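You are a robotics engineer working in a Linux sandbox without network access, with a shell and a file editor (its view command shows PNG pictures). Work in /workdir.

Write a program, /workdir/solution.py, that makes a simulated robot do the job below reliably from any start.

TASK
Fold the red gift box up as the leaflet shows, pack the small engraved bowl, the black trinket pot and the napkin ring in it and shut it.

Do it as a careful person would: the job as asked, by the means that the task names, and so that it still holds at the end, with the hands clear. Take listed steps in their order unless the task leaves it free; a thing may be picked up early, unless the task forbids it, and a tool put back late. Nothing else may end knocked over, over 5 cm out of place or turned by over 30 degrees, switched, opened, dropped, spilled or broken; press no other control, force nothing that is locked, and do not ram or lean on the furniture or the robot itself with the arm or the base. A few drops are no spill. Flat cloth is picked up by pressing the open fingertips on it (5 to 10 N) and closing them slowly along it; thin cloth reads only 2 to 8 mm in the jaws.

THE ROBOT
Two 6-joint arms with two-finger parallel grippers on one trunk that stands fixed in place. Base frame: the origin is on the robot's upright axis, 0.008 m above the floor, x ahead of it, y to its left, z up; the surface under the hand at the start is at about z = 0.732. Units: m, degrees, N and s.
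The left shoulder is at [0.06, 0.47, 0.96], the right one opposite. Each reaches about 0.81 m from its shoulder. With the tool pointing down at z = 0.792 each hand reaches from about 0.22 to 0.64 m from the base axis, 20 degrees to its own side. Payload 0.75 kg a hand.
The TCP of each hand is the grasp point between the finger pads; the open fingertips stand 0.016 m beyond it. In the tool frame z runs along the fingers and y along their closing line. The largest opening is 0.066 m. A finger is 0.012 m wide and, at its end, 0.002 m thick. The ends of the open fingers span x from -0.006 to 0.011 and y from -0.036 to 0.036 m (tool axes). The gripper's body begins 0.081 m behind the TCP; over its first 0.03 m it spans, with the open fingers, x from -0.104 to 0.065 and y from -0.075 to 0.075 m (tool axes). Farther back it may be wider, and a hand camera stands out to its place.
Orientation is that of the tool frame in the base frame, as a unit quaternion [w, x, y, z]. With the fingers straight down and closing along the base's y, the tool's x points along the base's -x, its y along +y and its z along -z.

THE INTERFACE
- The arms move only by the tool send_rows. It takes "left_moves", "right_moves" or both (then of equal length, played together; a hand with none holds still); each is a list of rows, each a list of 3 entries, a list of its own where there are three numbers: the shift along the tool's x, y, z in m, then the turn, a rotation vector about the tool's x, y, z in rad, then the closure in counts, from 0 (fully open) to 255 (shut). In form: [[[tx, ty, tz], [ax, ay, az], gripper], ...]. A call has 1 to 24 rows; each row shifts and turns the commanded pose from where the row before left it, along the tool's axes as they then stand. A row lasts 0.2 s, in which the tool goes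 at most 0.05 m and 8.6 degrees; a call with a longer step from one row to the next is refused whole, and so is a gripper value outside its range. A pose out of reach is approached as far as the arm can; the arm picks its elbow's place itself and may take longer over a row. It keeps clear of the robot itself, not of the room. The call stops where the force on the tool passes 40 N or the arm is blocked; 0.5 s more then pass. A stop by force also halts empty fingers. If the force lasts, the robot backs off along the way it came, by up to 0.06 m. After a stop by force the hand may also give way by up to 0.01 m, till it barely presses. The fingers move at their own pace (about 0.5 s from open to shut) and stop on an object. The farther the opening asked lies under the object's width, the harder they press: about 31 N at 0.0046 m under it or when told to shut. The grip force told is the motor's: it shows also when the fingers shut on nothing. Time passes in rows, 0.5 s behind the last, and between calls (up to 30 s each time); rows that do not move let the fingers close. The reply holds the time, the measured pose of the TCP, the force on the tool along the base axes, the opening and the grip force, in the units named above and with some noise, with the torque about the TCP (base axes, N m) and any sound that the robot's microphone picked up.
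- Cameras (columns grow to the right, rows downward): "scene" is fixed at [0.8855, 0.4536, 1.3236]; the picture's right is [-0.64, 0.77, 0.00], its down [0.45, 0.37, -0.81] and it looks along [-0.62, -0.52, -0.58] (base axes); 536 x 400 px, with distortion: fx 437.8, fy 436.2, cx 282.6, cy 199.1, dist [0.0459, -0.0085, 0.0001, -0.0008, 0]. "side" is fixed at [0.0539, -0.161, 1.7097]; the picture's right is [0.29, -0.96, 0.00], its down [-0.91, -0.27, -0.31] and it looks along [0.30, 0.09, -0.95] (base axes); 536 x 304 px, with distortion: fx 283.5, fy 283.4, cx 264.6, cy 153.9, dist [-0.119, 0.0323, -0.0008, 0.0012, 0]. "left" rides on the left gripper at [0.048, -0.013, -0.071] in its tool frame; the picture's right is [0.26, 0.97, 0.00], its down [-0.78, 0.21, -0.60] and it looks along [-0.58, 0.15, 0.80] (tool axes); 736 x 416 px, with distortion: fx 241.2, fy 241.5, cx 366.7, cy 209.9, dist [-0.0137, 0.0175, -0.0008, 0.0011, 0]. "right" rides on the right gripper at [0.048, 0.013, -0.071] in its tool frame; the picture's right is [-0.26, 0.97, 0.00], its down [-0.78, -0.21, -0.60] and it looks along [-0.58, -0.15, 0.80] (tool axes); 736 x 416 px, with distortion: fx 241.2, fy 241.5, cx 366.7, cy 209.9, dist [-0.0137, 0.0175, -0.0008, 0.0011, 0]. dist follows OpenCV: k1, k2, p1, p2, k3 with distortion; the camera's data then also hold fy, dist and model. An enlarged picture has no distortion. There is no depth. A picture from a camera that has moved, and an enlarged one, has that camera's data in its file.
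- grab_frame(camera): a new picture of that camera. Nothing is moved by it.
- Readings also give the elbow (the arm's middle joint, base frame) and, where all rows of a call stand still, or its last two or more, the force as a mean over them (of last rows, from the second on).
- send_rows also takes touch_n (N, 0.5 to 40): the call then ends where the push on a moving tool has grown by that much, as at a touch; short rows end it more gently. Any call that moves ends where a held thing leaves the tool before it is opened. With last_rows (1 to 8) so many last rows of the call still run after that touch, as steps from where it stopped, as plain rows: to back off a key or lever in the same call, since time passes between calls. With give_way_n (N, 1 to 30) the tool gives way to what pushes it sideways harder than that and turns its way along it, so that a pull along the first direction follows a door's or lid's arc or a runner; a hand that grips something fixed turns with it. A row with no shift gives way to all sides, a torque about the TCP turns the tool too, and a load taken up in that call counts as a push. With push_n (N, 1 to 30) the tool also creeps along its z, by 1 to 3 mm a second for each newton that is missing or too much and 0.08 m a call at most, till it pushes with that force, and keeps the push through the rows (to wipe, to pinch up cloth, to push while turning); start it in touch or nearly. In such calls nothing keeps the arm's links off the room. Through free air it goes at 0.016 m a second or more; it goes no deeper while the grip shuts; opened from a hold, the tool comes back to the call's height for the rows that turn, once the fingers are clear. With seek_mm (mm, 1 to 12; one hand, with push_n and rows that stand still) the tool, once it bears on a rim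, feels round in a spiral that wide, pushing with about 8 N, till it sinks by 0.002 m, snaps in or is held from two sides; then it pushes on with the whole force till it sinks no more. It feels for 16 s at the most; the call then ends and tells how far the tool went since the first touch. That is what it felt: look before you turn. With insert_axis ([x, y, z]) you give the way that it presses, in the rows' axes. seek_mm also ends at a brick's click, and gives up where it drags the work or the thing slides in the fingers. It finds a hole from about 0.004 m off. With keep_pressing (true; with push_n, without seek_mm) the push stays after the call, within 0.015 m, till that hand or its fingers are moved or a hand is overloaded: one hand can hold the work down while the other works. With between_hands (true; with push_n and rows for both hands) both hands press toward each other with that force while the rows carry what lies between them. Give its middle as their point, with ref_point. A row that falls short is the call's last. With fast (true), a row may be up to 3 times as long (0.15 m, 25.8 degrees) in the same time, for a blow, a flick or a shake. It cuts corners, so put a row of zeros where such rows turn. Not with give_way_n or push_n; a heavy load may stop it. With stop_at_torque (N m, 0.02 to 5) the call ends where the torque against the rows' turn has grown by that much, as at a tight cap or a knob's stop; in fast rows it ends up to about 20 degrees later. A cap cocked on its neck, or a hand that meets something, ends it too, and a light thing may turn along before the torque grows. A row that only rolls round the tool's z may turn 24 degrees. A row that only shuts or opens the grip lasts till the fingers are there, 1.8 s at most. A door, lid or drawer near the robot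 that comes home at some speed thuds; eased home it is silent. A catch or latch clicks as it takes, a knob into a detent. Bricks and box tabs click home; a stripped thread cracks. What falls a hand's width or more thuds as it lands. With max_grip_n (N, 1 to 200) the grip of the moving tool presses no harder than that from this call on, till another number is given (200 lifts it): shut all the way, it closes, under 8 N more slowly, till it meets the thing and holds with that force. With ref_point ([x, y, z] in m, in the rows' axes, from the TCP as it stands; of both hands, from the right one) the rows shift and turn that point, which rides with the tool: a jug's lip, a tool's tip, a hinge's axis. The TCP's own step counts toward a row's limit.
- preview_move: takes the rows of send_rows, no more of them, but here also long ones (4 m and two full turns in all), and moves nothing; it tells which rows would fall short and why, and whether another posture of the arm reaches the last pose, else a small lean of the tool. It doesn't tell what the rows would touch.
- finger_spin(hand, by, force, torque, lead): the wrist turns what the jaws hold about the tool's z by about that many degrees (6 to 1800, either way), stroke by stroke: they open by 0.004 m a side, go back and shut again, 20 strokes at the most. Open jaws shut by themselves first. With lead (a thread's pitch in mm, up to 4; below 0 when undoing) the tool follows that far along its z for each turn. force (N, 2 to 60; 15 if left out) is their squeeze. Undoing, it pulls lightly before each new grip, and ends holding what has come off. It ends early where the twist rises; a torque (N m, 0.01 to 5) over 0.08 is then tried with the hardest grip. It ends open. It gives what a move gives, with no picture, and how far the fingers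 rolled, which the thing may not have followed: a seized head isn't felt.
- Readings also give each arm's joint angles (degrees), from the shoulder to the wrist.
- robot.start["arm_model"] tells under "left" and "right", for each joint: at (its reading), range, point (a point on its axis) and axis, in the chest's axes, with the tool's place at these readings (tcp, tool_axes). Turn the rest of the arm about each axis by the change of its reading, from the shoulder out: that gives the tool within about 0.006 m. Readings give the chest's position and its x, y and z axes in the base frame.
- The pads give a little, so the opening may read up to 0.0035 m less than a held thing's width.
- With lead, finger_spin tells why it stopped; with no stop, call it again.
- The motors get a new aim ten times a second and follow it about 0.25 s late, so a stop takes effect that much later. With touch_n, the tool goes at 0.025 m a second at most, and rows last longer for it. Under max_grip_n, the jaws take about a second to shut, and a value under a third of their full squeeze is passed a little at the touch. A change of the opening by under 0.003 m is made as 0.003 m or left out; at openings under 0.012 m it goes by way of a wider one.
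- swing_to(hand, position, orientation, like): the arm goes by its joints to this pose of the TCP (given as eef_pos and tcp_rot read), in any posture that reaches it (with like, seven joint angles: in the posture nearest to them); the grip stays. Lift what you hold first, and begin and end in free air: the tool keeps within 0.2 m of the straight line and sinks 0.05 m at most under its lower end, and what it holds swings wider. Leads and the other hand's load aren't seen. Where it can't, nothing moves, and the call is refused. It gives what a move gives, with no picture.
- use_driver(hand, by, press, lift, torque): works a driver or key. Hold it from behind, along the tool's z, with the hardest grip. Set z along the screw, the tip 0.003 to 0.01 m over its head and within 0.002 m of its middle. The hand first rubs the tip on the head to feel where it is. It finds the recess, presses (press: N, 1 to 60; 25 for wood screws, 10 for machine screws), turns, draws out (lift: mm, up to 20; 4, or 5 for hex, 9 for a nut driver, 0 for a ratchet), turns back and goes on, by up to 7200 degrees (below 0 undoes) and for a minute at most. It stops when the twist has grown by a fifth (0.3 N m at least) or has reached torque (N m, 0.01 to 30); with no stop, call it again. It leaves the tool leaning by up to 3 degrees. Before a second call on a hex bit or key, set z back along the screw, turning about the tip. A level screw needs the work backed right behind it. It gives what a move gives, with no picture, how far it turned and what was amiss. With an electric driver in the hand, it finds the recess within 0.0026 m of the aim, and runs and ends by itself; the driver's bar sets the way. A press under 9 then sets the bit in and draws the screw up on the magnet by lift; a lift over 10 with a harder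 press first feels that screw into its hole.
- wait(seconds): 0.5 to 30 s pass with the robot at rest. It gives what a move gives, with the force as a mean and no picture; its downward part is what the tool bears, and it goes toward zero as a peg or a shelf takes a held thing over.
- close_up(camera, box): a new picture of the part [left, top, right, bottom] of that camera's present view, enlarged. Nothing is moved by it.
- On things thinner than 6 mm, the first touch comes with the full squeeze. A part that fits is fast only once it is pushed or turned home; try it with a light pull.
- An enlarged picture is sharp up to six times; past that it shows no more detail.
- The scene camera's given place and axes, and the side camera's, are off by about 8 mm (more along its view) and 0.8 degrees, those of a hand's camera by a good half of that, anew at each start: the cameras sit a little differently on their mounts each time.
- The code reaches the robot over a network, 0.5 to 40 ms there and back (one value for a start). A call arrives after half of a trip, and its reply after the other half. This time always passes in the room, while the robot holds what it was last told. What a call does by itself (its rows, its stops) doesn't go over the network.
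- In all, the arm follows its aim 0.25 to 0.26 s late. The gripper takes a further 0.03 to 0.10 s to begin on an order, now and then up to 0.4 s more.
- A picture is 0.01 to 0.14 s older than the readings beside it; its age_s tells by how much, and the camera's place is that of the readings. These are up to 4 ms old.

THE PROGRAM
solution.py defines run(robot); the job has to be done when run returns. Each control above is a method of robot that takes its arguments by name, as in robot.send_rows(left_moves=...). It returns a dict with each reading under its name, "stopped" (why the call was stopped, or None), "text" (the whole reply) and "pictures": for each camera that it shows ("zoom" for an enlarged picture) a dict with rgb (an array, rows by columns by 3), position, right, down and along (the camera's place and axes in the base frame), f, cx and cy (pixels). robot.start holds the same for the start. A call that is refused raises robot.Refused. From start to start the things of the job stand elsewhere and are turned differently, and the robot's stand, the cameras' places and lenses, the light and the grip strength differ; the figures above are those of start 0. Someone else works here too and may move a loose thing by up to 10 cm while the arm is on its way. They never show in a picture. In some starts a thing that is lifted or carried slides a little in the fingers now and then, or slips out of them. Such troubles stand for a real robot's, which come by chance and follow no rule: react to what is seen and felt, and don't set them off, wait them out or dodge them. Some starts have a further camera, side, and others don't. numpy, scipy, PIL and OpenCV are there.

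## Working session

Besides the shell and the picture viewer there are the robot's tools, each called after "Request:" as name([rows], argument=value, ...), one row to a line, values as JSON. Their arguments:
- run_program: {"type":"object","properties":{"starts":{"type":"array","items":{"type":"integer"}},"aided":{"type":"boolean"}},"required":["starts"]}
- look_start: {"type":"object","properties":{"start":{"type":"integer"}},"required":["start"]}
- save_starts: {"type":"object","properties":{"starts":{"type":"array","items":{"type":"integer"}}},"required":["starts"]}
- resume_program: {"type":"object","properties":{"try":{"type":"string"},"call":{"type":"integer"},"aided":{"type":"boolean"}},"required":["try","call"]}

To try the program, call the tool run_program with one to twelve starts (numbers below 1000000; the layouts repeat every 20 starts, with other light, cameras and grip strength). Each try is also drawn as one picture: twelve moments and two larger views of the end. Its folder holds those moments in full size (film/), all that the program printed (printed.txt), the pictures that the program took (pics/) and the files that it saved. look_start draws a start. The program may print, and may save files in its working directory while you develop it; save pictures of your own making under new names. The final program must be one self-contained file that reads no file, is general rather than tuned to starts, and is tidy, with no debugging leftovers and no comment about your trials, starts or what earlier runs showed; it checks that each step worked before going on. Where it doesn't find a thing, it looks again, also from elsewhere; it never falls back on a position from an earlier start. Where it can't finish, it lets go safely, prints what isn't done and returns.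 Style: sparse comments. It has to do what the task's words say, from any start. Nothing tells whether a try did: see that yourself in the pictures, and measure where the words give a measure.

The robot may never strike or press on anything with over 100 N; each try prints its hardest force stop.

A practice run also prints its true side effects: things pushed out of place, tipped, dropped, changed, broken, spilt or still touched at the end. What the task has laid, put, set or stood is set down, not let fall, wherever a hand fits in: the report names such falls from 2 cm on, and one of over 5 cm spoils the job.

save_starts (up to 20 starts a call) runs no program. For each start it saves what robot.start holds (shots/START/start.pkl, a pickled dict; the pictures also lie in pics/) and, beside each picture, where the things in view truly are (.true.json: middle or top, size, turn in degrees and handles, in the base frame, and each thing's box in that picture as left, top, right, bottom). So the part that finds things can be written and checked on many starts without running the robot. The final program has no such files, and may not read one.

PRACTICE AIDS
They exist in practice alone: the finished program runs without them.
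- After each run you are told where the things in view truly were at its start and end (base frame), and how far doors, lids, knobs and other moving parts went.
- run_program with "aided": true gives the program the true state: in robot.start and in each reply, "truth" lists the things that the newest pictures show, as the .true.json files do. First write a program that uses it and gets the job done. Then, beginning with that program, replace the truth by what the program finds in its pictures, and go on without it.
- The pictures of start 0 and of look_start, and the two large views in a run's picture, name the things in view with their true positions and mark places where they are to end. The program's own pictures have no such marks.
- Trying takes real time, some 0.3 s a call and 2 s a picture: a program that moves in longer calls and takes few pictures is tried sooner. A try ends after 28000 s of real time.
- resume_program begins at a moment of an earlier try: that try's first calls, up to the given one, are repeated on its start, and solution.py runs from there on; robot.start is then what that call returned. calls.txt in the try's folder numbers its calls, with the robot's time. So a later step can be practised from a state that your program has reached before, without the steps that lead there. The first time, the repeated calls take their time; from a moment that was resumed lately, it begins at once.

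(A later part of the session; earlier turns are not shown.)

```bash
cd /workdir; wc -l src/*.py; grep -n -i 'rim\|fail\|not done\|step' runs/101_start217/log.txt | head -80
```

```text
  121 src/a_geom.py
   92 src/b_model.py
   69 src/c_vision.py
  227 src/d_arm.py
  121 src/dev.py
  227 src/e_track.py
   84 src/f_find.py
  149 src/g_eyes.py
  122 src/h_items.py
  335 src/i_hands.py
  256 src/j_job.py
    2 src/x.py
    2 src/x_all.py
   24 src/x_close.py
   53 src/x_front.py
   42 src/x_lid.py
   31 src/x_survey.py
 1957 total
5:rims 7 0.91@282,-258 0.74@610,-182 0.66@316,-156 0.39@662,-4 0.36@314,156
6:rims 1 0.76@281,-257
7:rims 1 0.61@277,-270
9:rims 7 0.91@282,-258 0.76@610,-182 0.67@316,-156 0.39@664,-4 0.36@314,154
10:rims 1 0.76@281,-257
11:rims 1 0.61@277,-270
13:rims 7 0.91@282,-258 0.75@610,-182 0.67@316,-156 0.38@662,-4 0.37@314,154
14:rims 1 0.76@281,-257
15:rims 1 0.61@277,-269
17:rims 7 0.91@282,-258 0.76@610,-182 0.67@316,-156 0.39@664,-4 0.36@314,156
18:rims 1 0.76@281,-257
19:rims 1 0.61@277,-269
21:rims 7 0.92@282,-258 0.75@610,-184 0.68@316,-156 0.39@662,-6 0.36@314,156
22:rims 1 0.76@281,-257
23:rims 1 0.60@277,-270
25:rims 7 0.92@282,-258 0.76@610,-182 0.68@316,-156 0.39@662,-6 0.36@314,156
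26:rims 1 0.76@281,-257
27:rims 1 0.59@281,-258
28:rims 1 0.74@608,-184
29:rims 1 0.71@610,-183
30:rims 1 0.71@313,-156 0.27@333,-120
31:rims 1 0.71@312,-156
32:Not done 1 making room
```

```bash
cd /workdir; cat src/h_items.py; cat src/j_job.py
```

```text
from g_eyes import *  # BUILD-DROP


# The fingertip's x and y for the views of the part of the table where the things lie.
ITEM_VIEWS = ((0.28, -0.42), (0.28, -0.3), (0.28, -0.18), (0.28, -0.05), (0.36, -0.12), (0.36, -0.24), (0.36, -0.38))


class Porter(Eyes):
    """Finds the three things and carries them with the right hand. `items` holds the middles of their rims."""

    items, taken_at = (), None

    def find_items(self, count):
        for heading in (0, 35, 70):
            self.table_shots = self.views({"right": [(x, y, 0.23, 10, 0, heading) for x, y in ITEM_VIEWS]})
            rims = find_rims(self.table_shots, np.arange(0.17, 0.72, 0.002), np.arange(-0.58, 0.2, 0.002),
                             self.table + RIM_HEIGHT, 0.45, 0.5)
            self.items = [centre for _, centre, _ in rims
                          if self.leaflet_gap([centre]) > 0 and np.abs(apply(inv(self.frame), centre)).max() > 0.09][:count]
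            if len(self.items) == count:
                return self.items.sort(key=lambda centre: centre[1])
        raise Failed("not all three things were found")

    def rim_near(self, shot, centre, span):
        xs, ys = (np.arange(v - span - 0.035, v + span + 0.035, 0.001) for v in centre[:2])
        rims = [(np.linalg.norm(c - centre), c, radius) for _, c, radius in find_rims([shot], xs, ys, centre[2])]
        distance, centre, radius = min(rims, key=lambda rim: rim[0], default=(np.inf, None, None))
        if distance > span:
            raise Failed("a thing isn't where it was")
        return centre, radius

    def comfort(self, T, opening, others):
        """How well a pose of the right hand keeps from everything around and within its reach."""
        arm, points = self.right, hand_points(T, opening)
        gaps = [self.room(points) - 0.01, REACH + 0.01 - arm.stretch(T), self.card.query(points, 1, 0, 2, 0.02)[0].min()]
        gaps += [np.maximum(np.linalg.norm((points - c)[:, :2], axis=1) - 0.03, points[:, 2] - c[2]).min() for c in others]
        return sum(min(0.0, gap - 0.012) for gap in gaps)

    def best_pose(self, choices, opening, others):
        """Of (cost, pose) pairs, the most comfortable pose that the arm can take."""
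        poses = panel_poses(self.frame, self.angles)
        walls = np.vstack([apply(poses[k], FACES[k]) for k in NAMES])
        self.card = cKDTree(np.vstack([walls[walls[:, 2] > self.table + 0.008], np.zeros(3)]))
        for _, T in sorted(choices, key=lambda choice: choice[0] - self.comfort(choice[1], opening, others)):
            q = self.right.posture(T)
            if q is not None and abs(q[5]) < 150:
                return T
        raise Failed("a thing is out of reach")

    def pick(self, centre):
        """Take a thing, the bowl by its wall; gives the hand's pose from the thing's foot, and the opening that frees it."""
        arm, others = self.right, [c for c in self.items if c is not centre]
        out = unit((centre - arm.shoulder) * [1, 1, 0])
        shot = self.view(arm, *(centre - 0.01 * out)[:2], 0.1, 0, 0, bearing(out))
        centre, radius = self.rim_near(shot, centre, 0.03)
        ring = np.array([[centre + s * radius * turn(Z, a) @ X for a in range(0, 360, 15)] for s in (0.55, 0.7)])
        colour = shot.lookup(shot.rgb, ring)[0]
        bowl = radius > 0.023 and np.median(colour[..., 2] / (colour[..., 0] + 1)) < 0.52
        choices = []
        for angle in range(0, 360, 15):
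            way = turn(Z, angle) @ X
            for lean in (22, 30, 38) if bowl else (0, 10, 18, 26, 34, 42):
                along = turn(np.cross(Z, way), lean) @ -Z
                tip = centre + radius * way + 0.012 * along if bowl else centre - 0.006 * Z - 0.01 * along / along[2]
                for jaw in np.outer([1, -1], way if bowl else np.cross(Z, way)):
                    T = tool(tip, along, jaw)
                    choices.append((lean / 10000 + 0.001 * T[:3, 0] @ out, T))
        opening = 0.024 if bowl else OPEN
        grasp = self.best_pose(choices, opening, others)
        self.go(arm, *self.route(arm, grasp @ pose(None, -0.05 * Z), opening, 0.07), Step())
        self.rim_near(self.shot(arm), centre, 0.01)
        self.go(arm, Step(grasp, speed=0.01), Step())
        self.grip(arm, 0.0)
        if (arm.width > 0.012) if bowl else (arm.width < 0.03):
            raise Failed("the fingers missed a thing")
        return shifted(arm.pose, RIM_HEIGHT * Z - centre), min(OPEN, arm.width + 0.016)

    def put(self, held, opening, foot, others):
        """Carry a thing low over the table, rising only for the box's front wall, and set it down."""
        arm = self.right
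        T = self.best_pose([(abs(angle) / 1e5, pose(turn(Z, angle), foot) @ held) for angle in range(-180, 180, 15)],
                           opening, others)
        clear, beyond = 0.035 + lowest(held, 0.0), foot[1] - self.frame[1, 3] + 0.16
        self.taken_at = arm.goal
        self.go(arm, Step(shifted(arm.goal, 0.02 * Z), speed=0.007), carrying=True)
        if beyond > 0:
            self.go(arm, *self.route(arm, shifted(T, [0, -beyond, 0.035]), clear=clear), carrying=True)
            clear += 0.033
        self.go(arm, *self.route(arm, shifted(T, 0.012 * Z), clear=clear), Step(T, speed=0.004), Step(force=-2 * Z), Step(),
                carrying=True)
        self.taken_at = None
        self.go(arm, Step(arm.pose, force=np.zeros(3)))
        self.grip(arm, opening)
        self.go(arm, Step(arm.goal @ pose(None, -0.03 * Z), speed=0.008))

    def put_back(self):
        """Take a thing that is still held back to where it stood."""
        T, self.taken_at = self.taken_at, None
        if T is not None and "left the tool" not in (self.reply["stopped"] or ""):
            self.go(self.right, *self.route(self.right, T, clear=0.08), carrying=True)
            self.grip(self.right, min(OPEN, self.right.width + 0.016))

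    def parking_place(self, centre, others):
        """A spot of bare table beyond the reach of the folding."""
        points = grid(np.arange(0.24, 0.62, 0.002), np.arange(-0.52, -0.26, 0.002), self.table)
        busy = cv2.blur(np.abs(contours(self.table_shots, points, 0.1)) ** 2, (35, 35))
        x, y, _ = np.moveaxis(points, 2, 0)
        cost = 5 * busy + np.abs(y + 0.37) + 0.1 * np.abs(x - centre[0]) + (x < 0.33) + (x > 0.55) + (y > -0.335) + (y < -0.47)
        for other in others:
            cost += np.linalg.norm((points - other)[..., :2], axis=2) < 0.095
        return points[peak(-cost)]

    def clear_table(self):
        """Set the things that lie where the folding is done to one side."""
        self.find_items(3)
        in_the_way = [i for i, centre in enumerate(self.items) if centre[1] > -0.315]
        for i in in_the_way:
            others = self.items[:i] + self.items[i + 1:]
            foot = self.parking_place(self.items[i], others)
            self.put(*self.pick(self.items[i]), foot, others)
            self.items[i] = foot + RIM_HEIGHT * Z
        return not in_the_way
from i_hands import *  # BUILD-DROP


# Where the box lies for its folds: x, y, and a point of its frame that needs table under it and room from the robot.
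FAR_SIDE_PLACE = (0.345, 0.06)
NEAR_SIDE_PLACE = (0.402, -0.03, mm(-155, 30, 0))
WALLS_PLACE = (0.365, -0.005)
FRONT_PLACE = (0.388, -0.01)
FAR_WING_PLACE = (0.355, -0.09)
LID_PLACE = (0.392, -0.1, mm(-143, 210, 0))

# A flap that is lifted off the table. `lift` and `sweep` say where the right hand holds (x, y) and where along the edge
# the left hand works, in mm; `leans` are the right hand's, then the left's along the edge and outward.
Flap = collections.namedtuple("Flap", "place length lift sweep leans overbend least")
FLAPS = {"far_side": Flap(FAR_SIDE_PLACE, WALL, (-55, 50, 60), (-55, 5, 60), (28, 12, 5), 150, 74),
         "near_side": Flap(NEAR_SIDE_PLACE, WALL, (52, 15, 30), (52, -15, 60), (21, 0, 5), 150, 74),
         "far_wing": Flap(FAR_WING_PLACE, 0.046, (-18, 181, 208), (-15, 172, 265), (31, 10, 5), 152, 89),
         "near_wing": Flap(LID_PLACE, 0.046, (18, 181, 208), (0, 170, 265), (32, 10, 5), 156, 89),
         "tuck": Flap(LID_PLACE, 0.0444, (0, 180, 0), (0, 180, 0), (32, 0, 28), 132, 72)}
SPOTS = np.array([mm(-50, 28, 1.6), mm(50, 28, 1.6), mm(0, -28, 1.6)])


class Job(Hands):
    """The steps of the job. Each looks at what it has done and tells whether it worked."""

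    def place_for(self, x, y, touch=None):
        card = carried(panel_poses(np.eye(4), self.angles))
        for yaw in range(0, 15, 2):
            T = pose(turn(Z, yaw), [x, y, self.frame[2, 3]])
            if touch is not None:
                short = max(x + touch[0] - apply(T, touch)[0], 0.008 - apply(inv(self.edge) @ T, touch)[0])
                T = shifted(T, [short, -1.2 * short, 0])
            if self.leaflet_gap(apply(T, card)) > 0.015:
                break
        return T

    def is_at(self, target, slack):
        off = inv(target) @ self.frame
        errors = [apply(off, 0.05 * Y)[0] / 0.004, off[1, 3] / 0.007, bearing(off[:3, 0]) / 1.7]
        return np.abs(errors).max() < slack

    def look_over(self, *folded):
        self.see([self.look(self.right, -0.1), self.look(self.left, 0.13)], *folded)

    def bring(self, place, slack=1):
        aim = target = self.place_for(*place)
        flat = self.angles["far_side"] < 60
        for tries in range(7):
            self.look_over()
            if self.is_at(target, (2.5 if flat else slack) + 0.15 * tries):
                return
            if tries > 1:
                aim = shifted(aim, np.clip(0.8 * (target - self.frame)[:3, 3], -0.01, 0.01))
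            (self.shove if flat else self.drag)(aim)
            self.frame = target
        raise Failed("the box can't be brought into place")

    def lay_out(self):
        self.bring(FAR_SIDE_PLACE)
        return self.refine()

    def fold_flap(self, name):
        flap, view = FLAPS[name], 0.1 if "side" in name else 0.25
        self.bring(flap.place, 3 if name == "tuck" else 1)
        for bite in (9, 11, 13, 13):
            if self.angles[name] > 7:
                break
            self.hold_and_see(flap.lift[:2], flap.leans[0], view + 0.07)
            felt = self.lift_flap(self.left, name, flap.lift[2] / 1000, flap.length, 38, bite)
            self.see([self.look(self.left, view + 0.05)], name)
            self.angles[name] = max(self.angles[name], felt)
        top = flap.overbend
        for _ in range(3):
            if not 7 < self.angles[name] < flap.least:
                break
            if self.angles[name] > 60:
                top = min(168, top + 1.3 * (flap.least + 4 - self.angles[name]))
            self.hold_and_see(flap.sweep[:2], flap.leans[0], view + 0.05)
            self.sweep_flap(name, flap.sweep[2] / 1000, flap.length, top, *flap.leans[1:])
            for ear in (k for k in FOLDS if PANELS[k][0] == name):
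                self.angles[ear], self.doubts[ear] = -11.0, 4
            self.see([self.look(self.left, view)], name)
        self.let_go(self.right)
        return self.angles[name] >= flap.least

    def hold_and_see(self, point, lean, view):
        self.look(self.left, view)
        if self.right.press.any():
            self.let_go(self.right)
        self.hold(self.right, point, lean)
        self.see([self.shot(self.left)])

    def fold_ears(self, arm, least):
        end = "_back_ear" if arm is self.left else "_front_ear"
        ears = {"far" + end: 1, "near" + end: -1}
        self.bring(WALLS_PLACE, 2.5)
        if self.angles["front"] > 80:
            self.hold_wall(-83, 20, 20)
        else:
            self.hold(self.other(arm), (0, -45 * arm.side), 28, 18)
        self.see([self.look(arm, 0.07 * arm.side)], *ears)
        for name, sx in ears.items():
            if self.angles[name] < least:
                self.fold_ear(arm, sx)
        self.see([self.look(arm, 0.07 * arm.side)], *ears)
        self.let_go(self.other(arm))
        return min(self.angles[name] for name in ears) >= least

    def see_front(self):
        """Measure the front wall, and tell whether it stands locked."""
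        x, y, _ = self.frame[:3, 3]
        self.doubts.update(top=3, inner=3)
        self.see([self.look(self.right, -0.1, 0.17), self.view(self.right, x - 0.06, y - 0.14, 0.15, 0, -5, 35)], "front")
        return self.angles["front"] > 82 and self.clicks > 0

    def raise_front(self):
        for bite in (8, 10, 12, 12, 12, 12, 12, 12):
            self.see_front()
            if self.angles["top"] + self.angles["inner"] > 55:
                return
            if apply(panel_poses(np.eye(4), self.angles)["inner"], mm(0, -196, 0))[2] < 0.006:
                self.lift_flap(self.right, "inner", 0.0, 0.0495, 50, bite)
            elif self.angles["front"] < 20:
                self.push_front()
            else:
                self.crease_top()
        raise Failed("the front wall can't be raised")

    def fold_front(self):
        if not self.see_front():
            self.bring(FRONT_PLACE, 1.5)
            self.hold(self.left, (0, 60), 26)
            self.raise_front()
            for sx in (1, -1):
                self.right_side(sx)
            self.see_front()
            heard = self.clicks
            self.roll_front()
            self.rock_wall()
            self.seat_tabs(heard)
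            self.look(self.left, 0.13)
            self.angles.update(front=90, top=90, inner=90)
            if not self.see_front():
                return False
        for name in ("front", "top", "inner", "far_front_ear", "near_front_ear", "far_side", "near_side"):
            self.angles[name], self.doubts[name] = 89.5, 0.3
        return True

    def see_lid(self):
        """Measure the back wall and the lid from the side."""
        y = self.frame[1, 3]
        self.park(self.left)
        shots = [self.view(self.left, 0.25, y + out, 0.23, -10, 5, heading) for out, heading in ((0.25, -40), (0.17, -20))]
        self.angles = search_wall(shots, self.frame, self.angles, "back")
        self.doubts["back"] = self.doubts["lid"] = 2
        self.see(shots)
        self.park(self.left)

    def raise_back(self):
        if "back" not in self.doubts:
            self.bring(LID_PLACE, 2.5)
        self.hold(self.right, (0, -15), 18)
        self.see_lid()
        if self.angles["back"] < 12:
            self.crease_back()
            self.see_lid()
        if self.angles["back"] > 12:
            self.raise_lid()
            self.rest(7)
            self.go(self.left, *[self.on_lid(back, 10) for back in (70, 55, 40, 28)])
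            self.see_lid()
        self.let_go(self.right)
        return self.angles["back"] > 30

    def packed(self):
        """The middles of the rims that show in the box."""
        shots = [self.look(self.right, y) for y in (-0.06, -0.01)]
        self.see(shots)
        xs, ys = (np.arange(v - 0.11, v + 0.11, 0.001) for v in self.frame[:2, 3])
        rims = find_rims(shots, xs, ys, self.table + CARD + RIM_HEIGHT)
        return [centre for _, centre, _ in rims if np.abs(apply(inv(self.frame), centre)).max() < 0.08]

    def pack(self):
        packed = self.packed()
        if len(packed) < 3:
            self.find_items(3 - len(packed))
        while self.items and len(packed) < 3:
            held, opening = self.pick(self.items[-1])
            self.items.pop()
            spots = apply(self.frame, SPOTS if opening > 0.03 else SPOTS[::-1])
            spot = max(spots, key=lambda spot: min([0.06] + [np.linalg.norm((spot - c)[:2]) for c in packed]))
            self.put(held, opening, spot, packed)
            packed = self.packed()
        return len(packed) >= 3

    def shut(self):
        self.hold_wall(-87, 35, 13)
        self.see_lid()
        self.raise_lid()
        self.tuck_in()
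        self.park(self.right)
        self.rest(10)
        self.see_lid()
        return self.angles["back"] + self.angles["lid"] > 175

    def withdraw(self):
        """Set down what is held, let go of the card and take both hands clear."""
        for arm in self.arms.values():
            arm.relax()
        moves = [self.put_back] + [functools.partial(move, arm) for move in (self.back_off, self.park)
                                   for arm in self.arms.values()]
        for move in moves:
            with contextlib.suppress(Failed, self.robot.Refused):
                move()

    def attempt(self, step, *details):
        lost = False
        for _ in range(6):
            try:
                if lost:
                    self.search()
                lost = False
                if step(*details):
                    return True
            except (Failed, self.robot.Refused) as trouble:
                print("Trouble:", trouble)
                self.withdraw()
                lost = isinstance(trouble, Lost)
        return False

    def steps(self):
        return [("finding the box", self.survey),
                ("making room", self.clear_table),
                ("laying the box straight", self.lay_out),
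                ("the far side", self.fold_flap, "far_side"),
                ("the near side", self.fold_flap, "near_side"),
                ("the back ears", self.fold_ears, self.left, 75),
                ("the front ears", self.fold_ears, self.right, 80),
                ("the front wall", self.fold_front),
                ("squaring the back ears", self.fold_ears, self.left, 86),
                ("the far lid wing", self.fold_flap, "far_wing"),
                ("the near lid wing", self.fold_flap, "near_wing"),
                ("the lid flap", self.fold_flap, "tuck"),
                ("the back wall", self.raise_back),
                ("packing", self.pack),
                ("shutting the lid", self.shut)]


def run(robot):
    job = Job(robot)
    steps = job.steps()
    while steps and job.attempt(*steps[0][1:]):
        steps.pop(0)
    if steps:
        job.withdraw()
        print("Not done:", ", ".join(step[0] for step in steps))
```

```bash
cd /workdir; cat runs/101_start217/log.txt; ls runs/101_start217 runs/101_start217/pics | head -90; cat src/f_find.py; cat src/dev.py
```

```text
KEEP 00 0
== 0 finding the box
KEEP 01 28
== 1 making room
rims 7 0.91@282,-258 0.74@610,-182 0.66@316,-156 0.39@662,-4 0.36@314,156
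rims 1 0.76@281,-257
rims 1 0.61@277,-270
Trouble: a thing isn't where it was
rims 7 0.91@282,-258 0.76@610,-182 0.67@316,-156 0.39@664,-4 0.36@314,154
rims 1 0.76@281,-257
rims 1 0.61@277,-270
Trouble: a thing isn't where it was
rims 7 0.91@282,-258 0.75@610,-182 0.67@316,-156 0.38@662,-4 0.37@314,154
rims 1 0.76@281,-257
rims 1 0.61@277,-269
Trouble: a thing isn't where it was
rims 7 0.91@282,-258 0.76@610,-182 0.67@316,-156 0.39@664,-4 0.36@314,156
rims 1 0.76@281,-257
rims 1 0.61@277,-269
Trouble: a thing isn't where it was
rims 7 0.92@282,-258 0.75@610,-184 0.68@316,-156 0.39@662,-6 0.36@314,156
rims 1 0.76@281,-257
rims 1 0.60@277,-270
Trouble: a thing isn't where it was
rims 7 0.92@282,-258 0.76@610,-182 0.68@316,-156 0.39@662,-6 0.36@314,156
rims 1 0.76@281,-257
rims 1 0.59@281,-258
rims 1 0.74@608,-184
rims 1 0.71@610,-183
rims 1 0.71@313,-156 0.27@333,-120
rims 1 0.71@312,-156
Not done 1 making room
END 
runs/101_start217:
00_0.pkl
01_28.pkl
calls.txt
film
film.png
log.txt
pics
printed.txt
solution.py

runs/101_start217/pics:
000_left.json
000_left.png
000_right.json
000_right.png
000_scene.json
000_scene.png
000_side.json
000_side.png
006_left.json
006_left.png
009_left.json
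009_left.png
011_left.json
011_left.png
014_left.json
014_left.png
018_left.json
018_left.png
024_right.json
024_right.png
026_right.json
026_right.png
028_right.json
028_right.png
031_right.json
031_right.png
033_right.json
033_right.png
036_right.json
036_right.png
039_right.json
039_right.png
041_right.json
041_right.png
043_right.json
043_right.png
046_right.json
046_right.png
048_right.json
048_right.png
050_right.json
050_right.png
053_right.json
053_right.png
055_right.json
055_right.png
058_right.json
058_right.png
065_right.json
065_right.png
067_right.json
067_right.png
069_right.json
069_right.png
072_right.json
072_right.png
074_right.json
074_right.png
076_right.json
076_right.png
079_right.json
079_right.png
081_right.json
081_right.png
084_right.json
084_right.png
091_right.json
091_right.png
093_right.json
093_right.png
095_right.json
095_right.png
098_right.json
098_right.png
100_right.json
100_right.png
102_right.json
102_right.png
from e_track import *  # BUILD-DROP


RIM_HEIGHT = 0.022
LEAFLET_HALF, LEAFLET_LEAN = 0.21, 20


def grid(xs, ys, z=0.0):
    x, y = np.meshgrid(xs, ys, indexing="ij")
    return np.stack([x, y, np.full(x.shape, z)], -1)


def blend(layers, seen, doubt=0.3):
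    """Mean over the pictures that show each point, drawn toward zero where few do."""
    return sum(layer * ok for layer, ok in zip(layers, seen)) / (sum(seen) + doubt)


def find_box(shots, height, angles):
    """The rough place of the box, and how much of its outline from above is filled with red."""
    step = 0.004
    points = grid(np.arange(0.1, 0.8, step), np.arange(-0.6, 0.8, step), height)
    reds, seen = zip(*(shot.lookup((2 * shot.red - 1) * (1 - shot.hidden), points) for shot in shots))
    red = blend(reds, seen).astype(np.float32) * (points[..., 0] > PLATE[0])
    found = []
    for yaw in range(-180, 180, 3):
        shape = np.zeros((201, 201), np.float32)
        for name, T in panel_poses(pose(turn(Z, yaw)), angles).items():
            corners = (PANELS[name][3] @ T[:2, :2].T + T[:2, 3]) / step + 100
            cv2.fillPoly(shape, [np.round(corners[:, ::-1]).astype(np.int32)], 1)
        score = cv2.filter2D(red, -1, shape / shape.sum(), borderType=cv2.BORDER_CONSTANT)
        found.append((pose(turn(Z, yaw), points[peak(score)]), score.max()))
    return max(found, key=lambda match: match[1])


def contours(shots, points, faint, steep=0.0, skip_card=False):
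    """The edges on which the pictures agree in a level plane, as complex numbers of twice their angle."""
    slopes, seen = [], []
    for shot in shots:
        colour, ok = shot.lookup(shot.rgb, points)
        ray = shot.camera[:3, 3] - points
        ok &= ray[..., 2] > steep * np.linalg.norm(ray, axis=2)
        if skip_card:
            ok &= shot.lookup(shot.red, points)[0] < 0.5
        colour = cv2.GaussianBlur(np.log(colour + 15), (0, 0), 0.8)
        gx, gy = np.gradient(2 * colour - colour.mean(2, keepdims=True), axis=(0, 1))
        slopes.append(((gx + 1j * gy) ** 2).sum(2) / ((gx ** 2 + gy ** 2).sum(2) + faint ** 2))
        seen.append(cv2.blur(ok * 1.0, (7, 7)) > 0.99)
    return blend(slopes, seen)


def find_line(shots, xs, ys, height, length, most):
    """A frame at the middle of the clearest straight edge near the work, within `most` degrees of the y axis."""
    step = xs[1] - xs[0]
    points = grid(xs, ys, height)
    edges = contours(shots, points, 0.04, skip_card=True)
    span = np.arange(-round(length / 2 / step), round(length / 2 / step) + 1) * step
    found = []
    for yaw in np.arange(-most, most, 0.7):
        local = grid(span, span) @ turn(Z, yaw)
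        line = np.exp(-(local[..., 0] / step) ** 2) * (np.abs(local[..., 1]) < length / 2)
        score = fftconvolve((edges * np.exp(-2j * math.radians(yaw))).real, line / line.sum(), "same")
        score -= np.abs(points[..., 0] - 0.4)
        found.append((score.max(), pose(turn(Z, yaw), points[peak(score)])))
    return max(found, key=lambda match: match[0])[1]


def find_rims(shots, xs, ys, height, least=0.42, steep=0.0):
    """Round rims of an item's size, best first: (score, centre, radius)."""
    step = xs[1] - xs[0]
    points = grid(xs, ys, height)
    edges = contours(shots, points, 0.07, steep)
    radii = np.arange(0.018, 0.035, step / 2)
    span = np.arange(-round(0.04 / step), round(0.04 / step) + 1) * step
    spoke = span[:, None] + 1j * span
    scores = []
    for radius in radii:
        ring = np.exp(-((np.abs(spoke) - radius) / step) ** 2)
        scores.append(fftconvolve(edges, ring / ring.sum() * np.exp(-2j * np.angle(spoke)), "same").real)
    scores, rims = np.array(scores), []
    while scores.max() > least:
        k, i, j = peak(scores)
        rims.append((scores[k, i, j], points[i, j], radii[k]))
        scores[:, np.linalg.norm(points - points[i, j], axis=2) < 0.036] = 0
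    return rims
from j_job import *  # BUILD-DROP
import pickle,time
np.set_printoptions(precision=1, suppress=True, linewidth=200)
SHORT={'front wall':'F','wall top':'T','inner wall':'I','back wall':'B','lid':'L','lid flap':'K','left side':'nS','right side':'fS','left front ear':'nFE','right front ear':'fFE','left back ear':'nBE','right back ear':'fBE','left lid wing':'nW','right lid wing':'fW'}
LONG={'front wall':'front','wall top':'top','inner wall':'inner','back wall':'back','lid':'lid','lid flap':'tuck','left side':'near_side','right side':'far_side','left front ear':'near_front_ear','right front ear':'far_front_ear','left back ear':'near_back_ear','right back ear':'far_back_ear','left lid wing':'near_wing','right lid wing':'far_wing'}
ITEMS=('small engraved bowl','black trinket pot','napkin ring')
def tdict(truth): return {x['name'].replace('red gift box','').strip():x for x in truth or []}
def trueframe(truth):
    T=truth if isinstance(truth,dict) else tdict(truth)
    return pose(turn(Z,T['']['yaw']),T['']['centre'])
def I(v,k=1000): return ','.join(str(round(c*k)) for c in v)
def FS(F): return I(F[:3,3])+f'y{bearing(F[:3,0]):.0f}'
import builtins
def print(*a,**k):
    with open('log.txt','a') as f: builtins.print(*a,file=f)
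    if str(a[0]).startswith(('Trouble','STOP','REACH','Not done','END')) or LOUD: 'Trouble: stopped' in ' '.join(map(str,a)) or builtins.print(' '.join(map(str,a))[:170])
LOUD=False
rims0=find_rims
def find_rims(shots,xs,ys,h,least=.42,steep=0.):
    r=rims0(shots,xs,ys,h,.2,steep); print('rims',len(shots),*[f'{s:.2f}@{I(c[:2])}' for s,c,_ in r[:5 if len(shots)>1 else 2]]); return [x for x in r if x[0]>least]
track0=track
def track(*a):
    r=track0(*a); Job.found=r[2]; return r
import traceback
def where(): return '>'.join(f.name for f in traceback.extract_stack() if hasattr(Job,f.name) and f.name not in('took','send','play','go','braced','attempt'))[-40:]
class Dev(Job):
    dry=False; n=0; save=True
    def __init__(s,robot):
        super().__init__(robot); s.truth=tdict(robot.start.get('truth')); s.told={}; s.cams={k:p for k,p in robot.start['pictures'].items() if k not in HANDS}
    def changes(s):
        now={SHORT[k]:f"{round(x['now'])}" for k,x in s.truth.items() if k in SHORT}
        for k,n in zip(('',)+ITEMS,('box','bowl','pot','ring')):
            if k in s.truth: x=s.truth[k]; now[n]=I(x['centre'])+(f"y{x['yaw']:.0f}" if not k else '')+(f"t{x['tilt']}" if x['tilt'] else '')
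        out=[f'{k}={v}' for k,v in now.items() if s.told.get(k,'0')!=v]; s.told=now
        return ' '.join(sorted(out))
    def say(s,tag,*arms):
        if s.dry: return
        out=''
        for a in arms:
            P=apply(inv(s.frame)@a.pose,TIP); G=apply(inv(s.frame)@a.goal,TIP)
            out+=f" {a.hand[0]}[{I(P)}] e[{I(P-G)}] F[{I(a.felt,1)}][{I(a.force,1)}] w{a.width*1000:.0f}"
        print(f'{s.robot.calls} {tag}{out} | {s.changes()}',flush=True)
    def took(s,reply):
        s.truth.update(tdict(reply.get('truth')))
        for l in reply['text'].splitlines():
            if 'heard' in l: print('SOUND',l[:80])
        if 'out of reach' in reply['text']: print('REACH',*[l[:10]+l[l.find('row'):] for l in reply['text'].splitlines() if 'out of reach' in l])
        if reply['stopped']: print('STOP',s.robot.calls,where(),reply['stopped'][11:].replace('the force on the tool passed its limit at','').split(' (the read')[0].split(';')[0])
        for h in HANDS:
            if np.linalg.norm(reply[h+'_force'])>33: print('high',s.robot.calls,where(),h,I(reply[h+'_force'],1))
        return super().took(reply)
    def shot(s,arm):
        if s.dry: return None
        r=s.robot.grab_frame(camera=arm.hand); s.truth.update(tdict(r.get('truth'))); sh=Shot(r['pictures'][arm.hand],arm); sh.raw=(arm.hand,s.robot.calls,arm.q.copy(),arm.width,r['pictures'][arm.hand]); return sh
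    def snap(s,tag,p=(0,0,0),size=0.3,cam='scene'):
        if s.dry: return
        if cam in HANDS: r=s.robot.grab_frame(camera=cam)
        else:
            v=s.cams[cam]; H,W=v['rgb'].shape[:2]; c=apply(inv(camera_reading(v))@s.frame,p); px=c[:2]/c[2]*v['f']+[v['cx'],v['cy']]; w=size/c[2]*v['f']/2; h=w*H/W
            x0=min(max(0,px[0]-w),W-2*w); y0=min(max(0,px[1]-h),H-2*h)
            r=s.robot.close_up(camera=cam,box=[int(x0),int(y0),int(x0+2*w),int(y0+2*h)])
        s.truth.update(tdict(r.get('truth')))
        im=next(iter(r['pictures'].values()))['rgb'][...,::-1].copy(); cv2.putText(im,str(tag),(5,22),0,.7,(0,255,255),2)
        cv2.imwrite(f's{s.n:03d}.jpg',im); s.n+=1
    def see(s,shots,*folded):
        if s.dry:
            seen=s.__dict__.setdefault('dry_seen',{})
            for k in folded:
                seen[k]=seen.get(k,0)+1
                if k=='front': continue
                s.angles[k]=([0,20] if k=='top' else [0,85,85,90] if 'ear' in k else [15,78 if k=='tuck' else 92 if 'wing' in k else 86])[:seen[k]][-1]
            return
        if s.save: pickle.dump(dict(raw=[x.raw for x in shots],folded=folded,frame=s.frame,angles=dict(s.angles),doubts=dict(s.doubts),truth=s.truth,cal={h:(a.mount,a.offsets,a.nominal_mount,a.chain.__dict__) for h,a in s.arms.items()}),open(f'see{s.robot.calls:03d}.pkl','wb'))
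        try: super().see(shots,*folded)
        finally: s.say(f'see {s.found:.2f} {FS(s.frame)} '+' '.join(f'{SHORT[t]}{s.angles[k]:.0f}' for t,k in LONG.items() if k in folded or 'front' in folded and k in('top','inner') or t in s.truth and abs(s.truth[t]['now']-s.angles[k])>4 and abs(s.angles[k])>.5 and s.doubts.get(k,0)!=.3 or k in('back','lid') and s.angles['back']>3))
    watch=False
    def rock_wall(s):
        s.say('rolled',s.right); s.right.dry_width=.009; s.watch=True
        try: super().rock_wall()
        finally: s.watch=False; s.right.dry_width=0; s.say('rocked',s.right)
    def seat_tabs(s,*a):
        s.watch=True
        try: super().seat_tabs(*a)
        finally: s.watch=False
    def rest(s,t):
        super().rest(t)
        if s.watch: s.say('rest',s.left,s.right)
    def keep(s,name):
        if s.dry: return
        d={k:v for k,v in s.__dict__.items() if k not in('robot','reply','left','right','table_shots','card')}
        pickle.dump(freeze(d),open(f'{name}_{s.robot.calls}.pkl','wb')); print('KEEP',name,s.robot.calls)
class Counted:
    def __init__(s,r,n=0): s.r=r; s.calls=n; s.start=r.start; s.Refused=r.Refused
    def __getattr__(s,k):
        f=getattr(s.r,k)
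        def g(**a): s.calls+=1; return f(**a)
        return g
def freeze(o):
    if type(o).__name__ in('Arm','Chain'): return ('OBJ',type(o).__name__,freeze(o.__dict__))
    if isinstance(o,dict): return {k:freeze(v) for k,v in o.items()}
    return o
def thaw(o):
    if isinstance(o,tuple) and len(o)==3 and isinstance(o[0],str) and o[0]=='OBJ':
        c=globals()[o[1]]; x=c.__new__(c); x.__dict__.update(thaw(o[2])); return x
    if isinstance(o,dict): return {k:thaw(v) for k,v in o.items()}
    return o
def proceed(s,first=0,last=99):
    for i,st in list(enumerate(s.steps()))[first:last]:
        s.phase=st[0]; s.keep(f'{i:02d}'); print('==',i,st[0])
        if not s.attempt(*st[1:]): print('Not done',i,st[0]); s.withdraw(); break
    if not s.dry: s.told={}; print('END',' '.join(w for w in s.changes().split() if w[0] in 'BFKLT'))
def begin(robot,path=None,cls=None):
    cls=cls or Dev
    if getattr(robot,'dry',False) is True:
        s=robot.s=cls(robot); s.dry=True; s.lids=[(0,0),(16,0),(41,3),(41,3),(88,92)]; return s
    if not path: return cls(Counted(robot))
    import glob
    f=glob.glob('/workdir/runs/'+path+'_*.pkl')[0]
    s=cls.__new__(cls); s.__dict__.update(thaw(pickle.load(open(f,'rb')))); s.robot=Counted(robot,int(f[:-4].split('_')[-1])); s.reply=dict(robot.start); s.n=0
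    s.left,s.right=s.arms['left'],s.arms['right']; s.told={}
    return s
```

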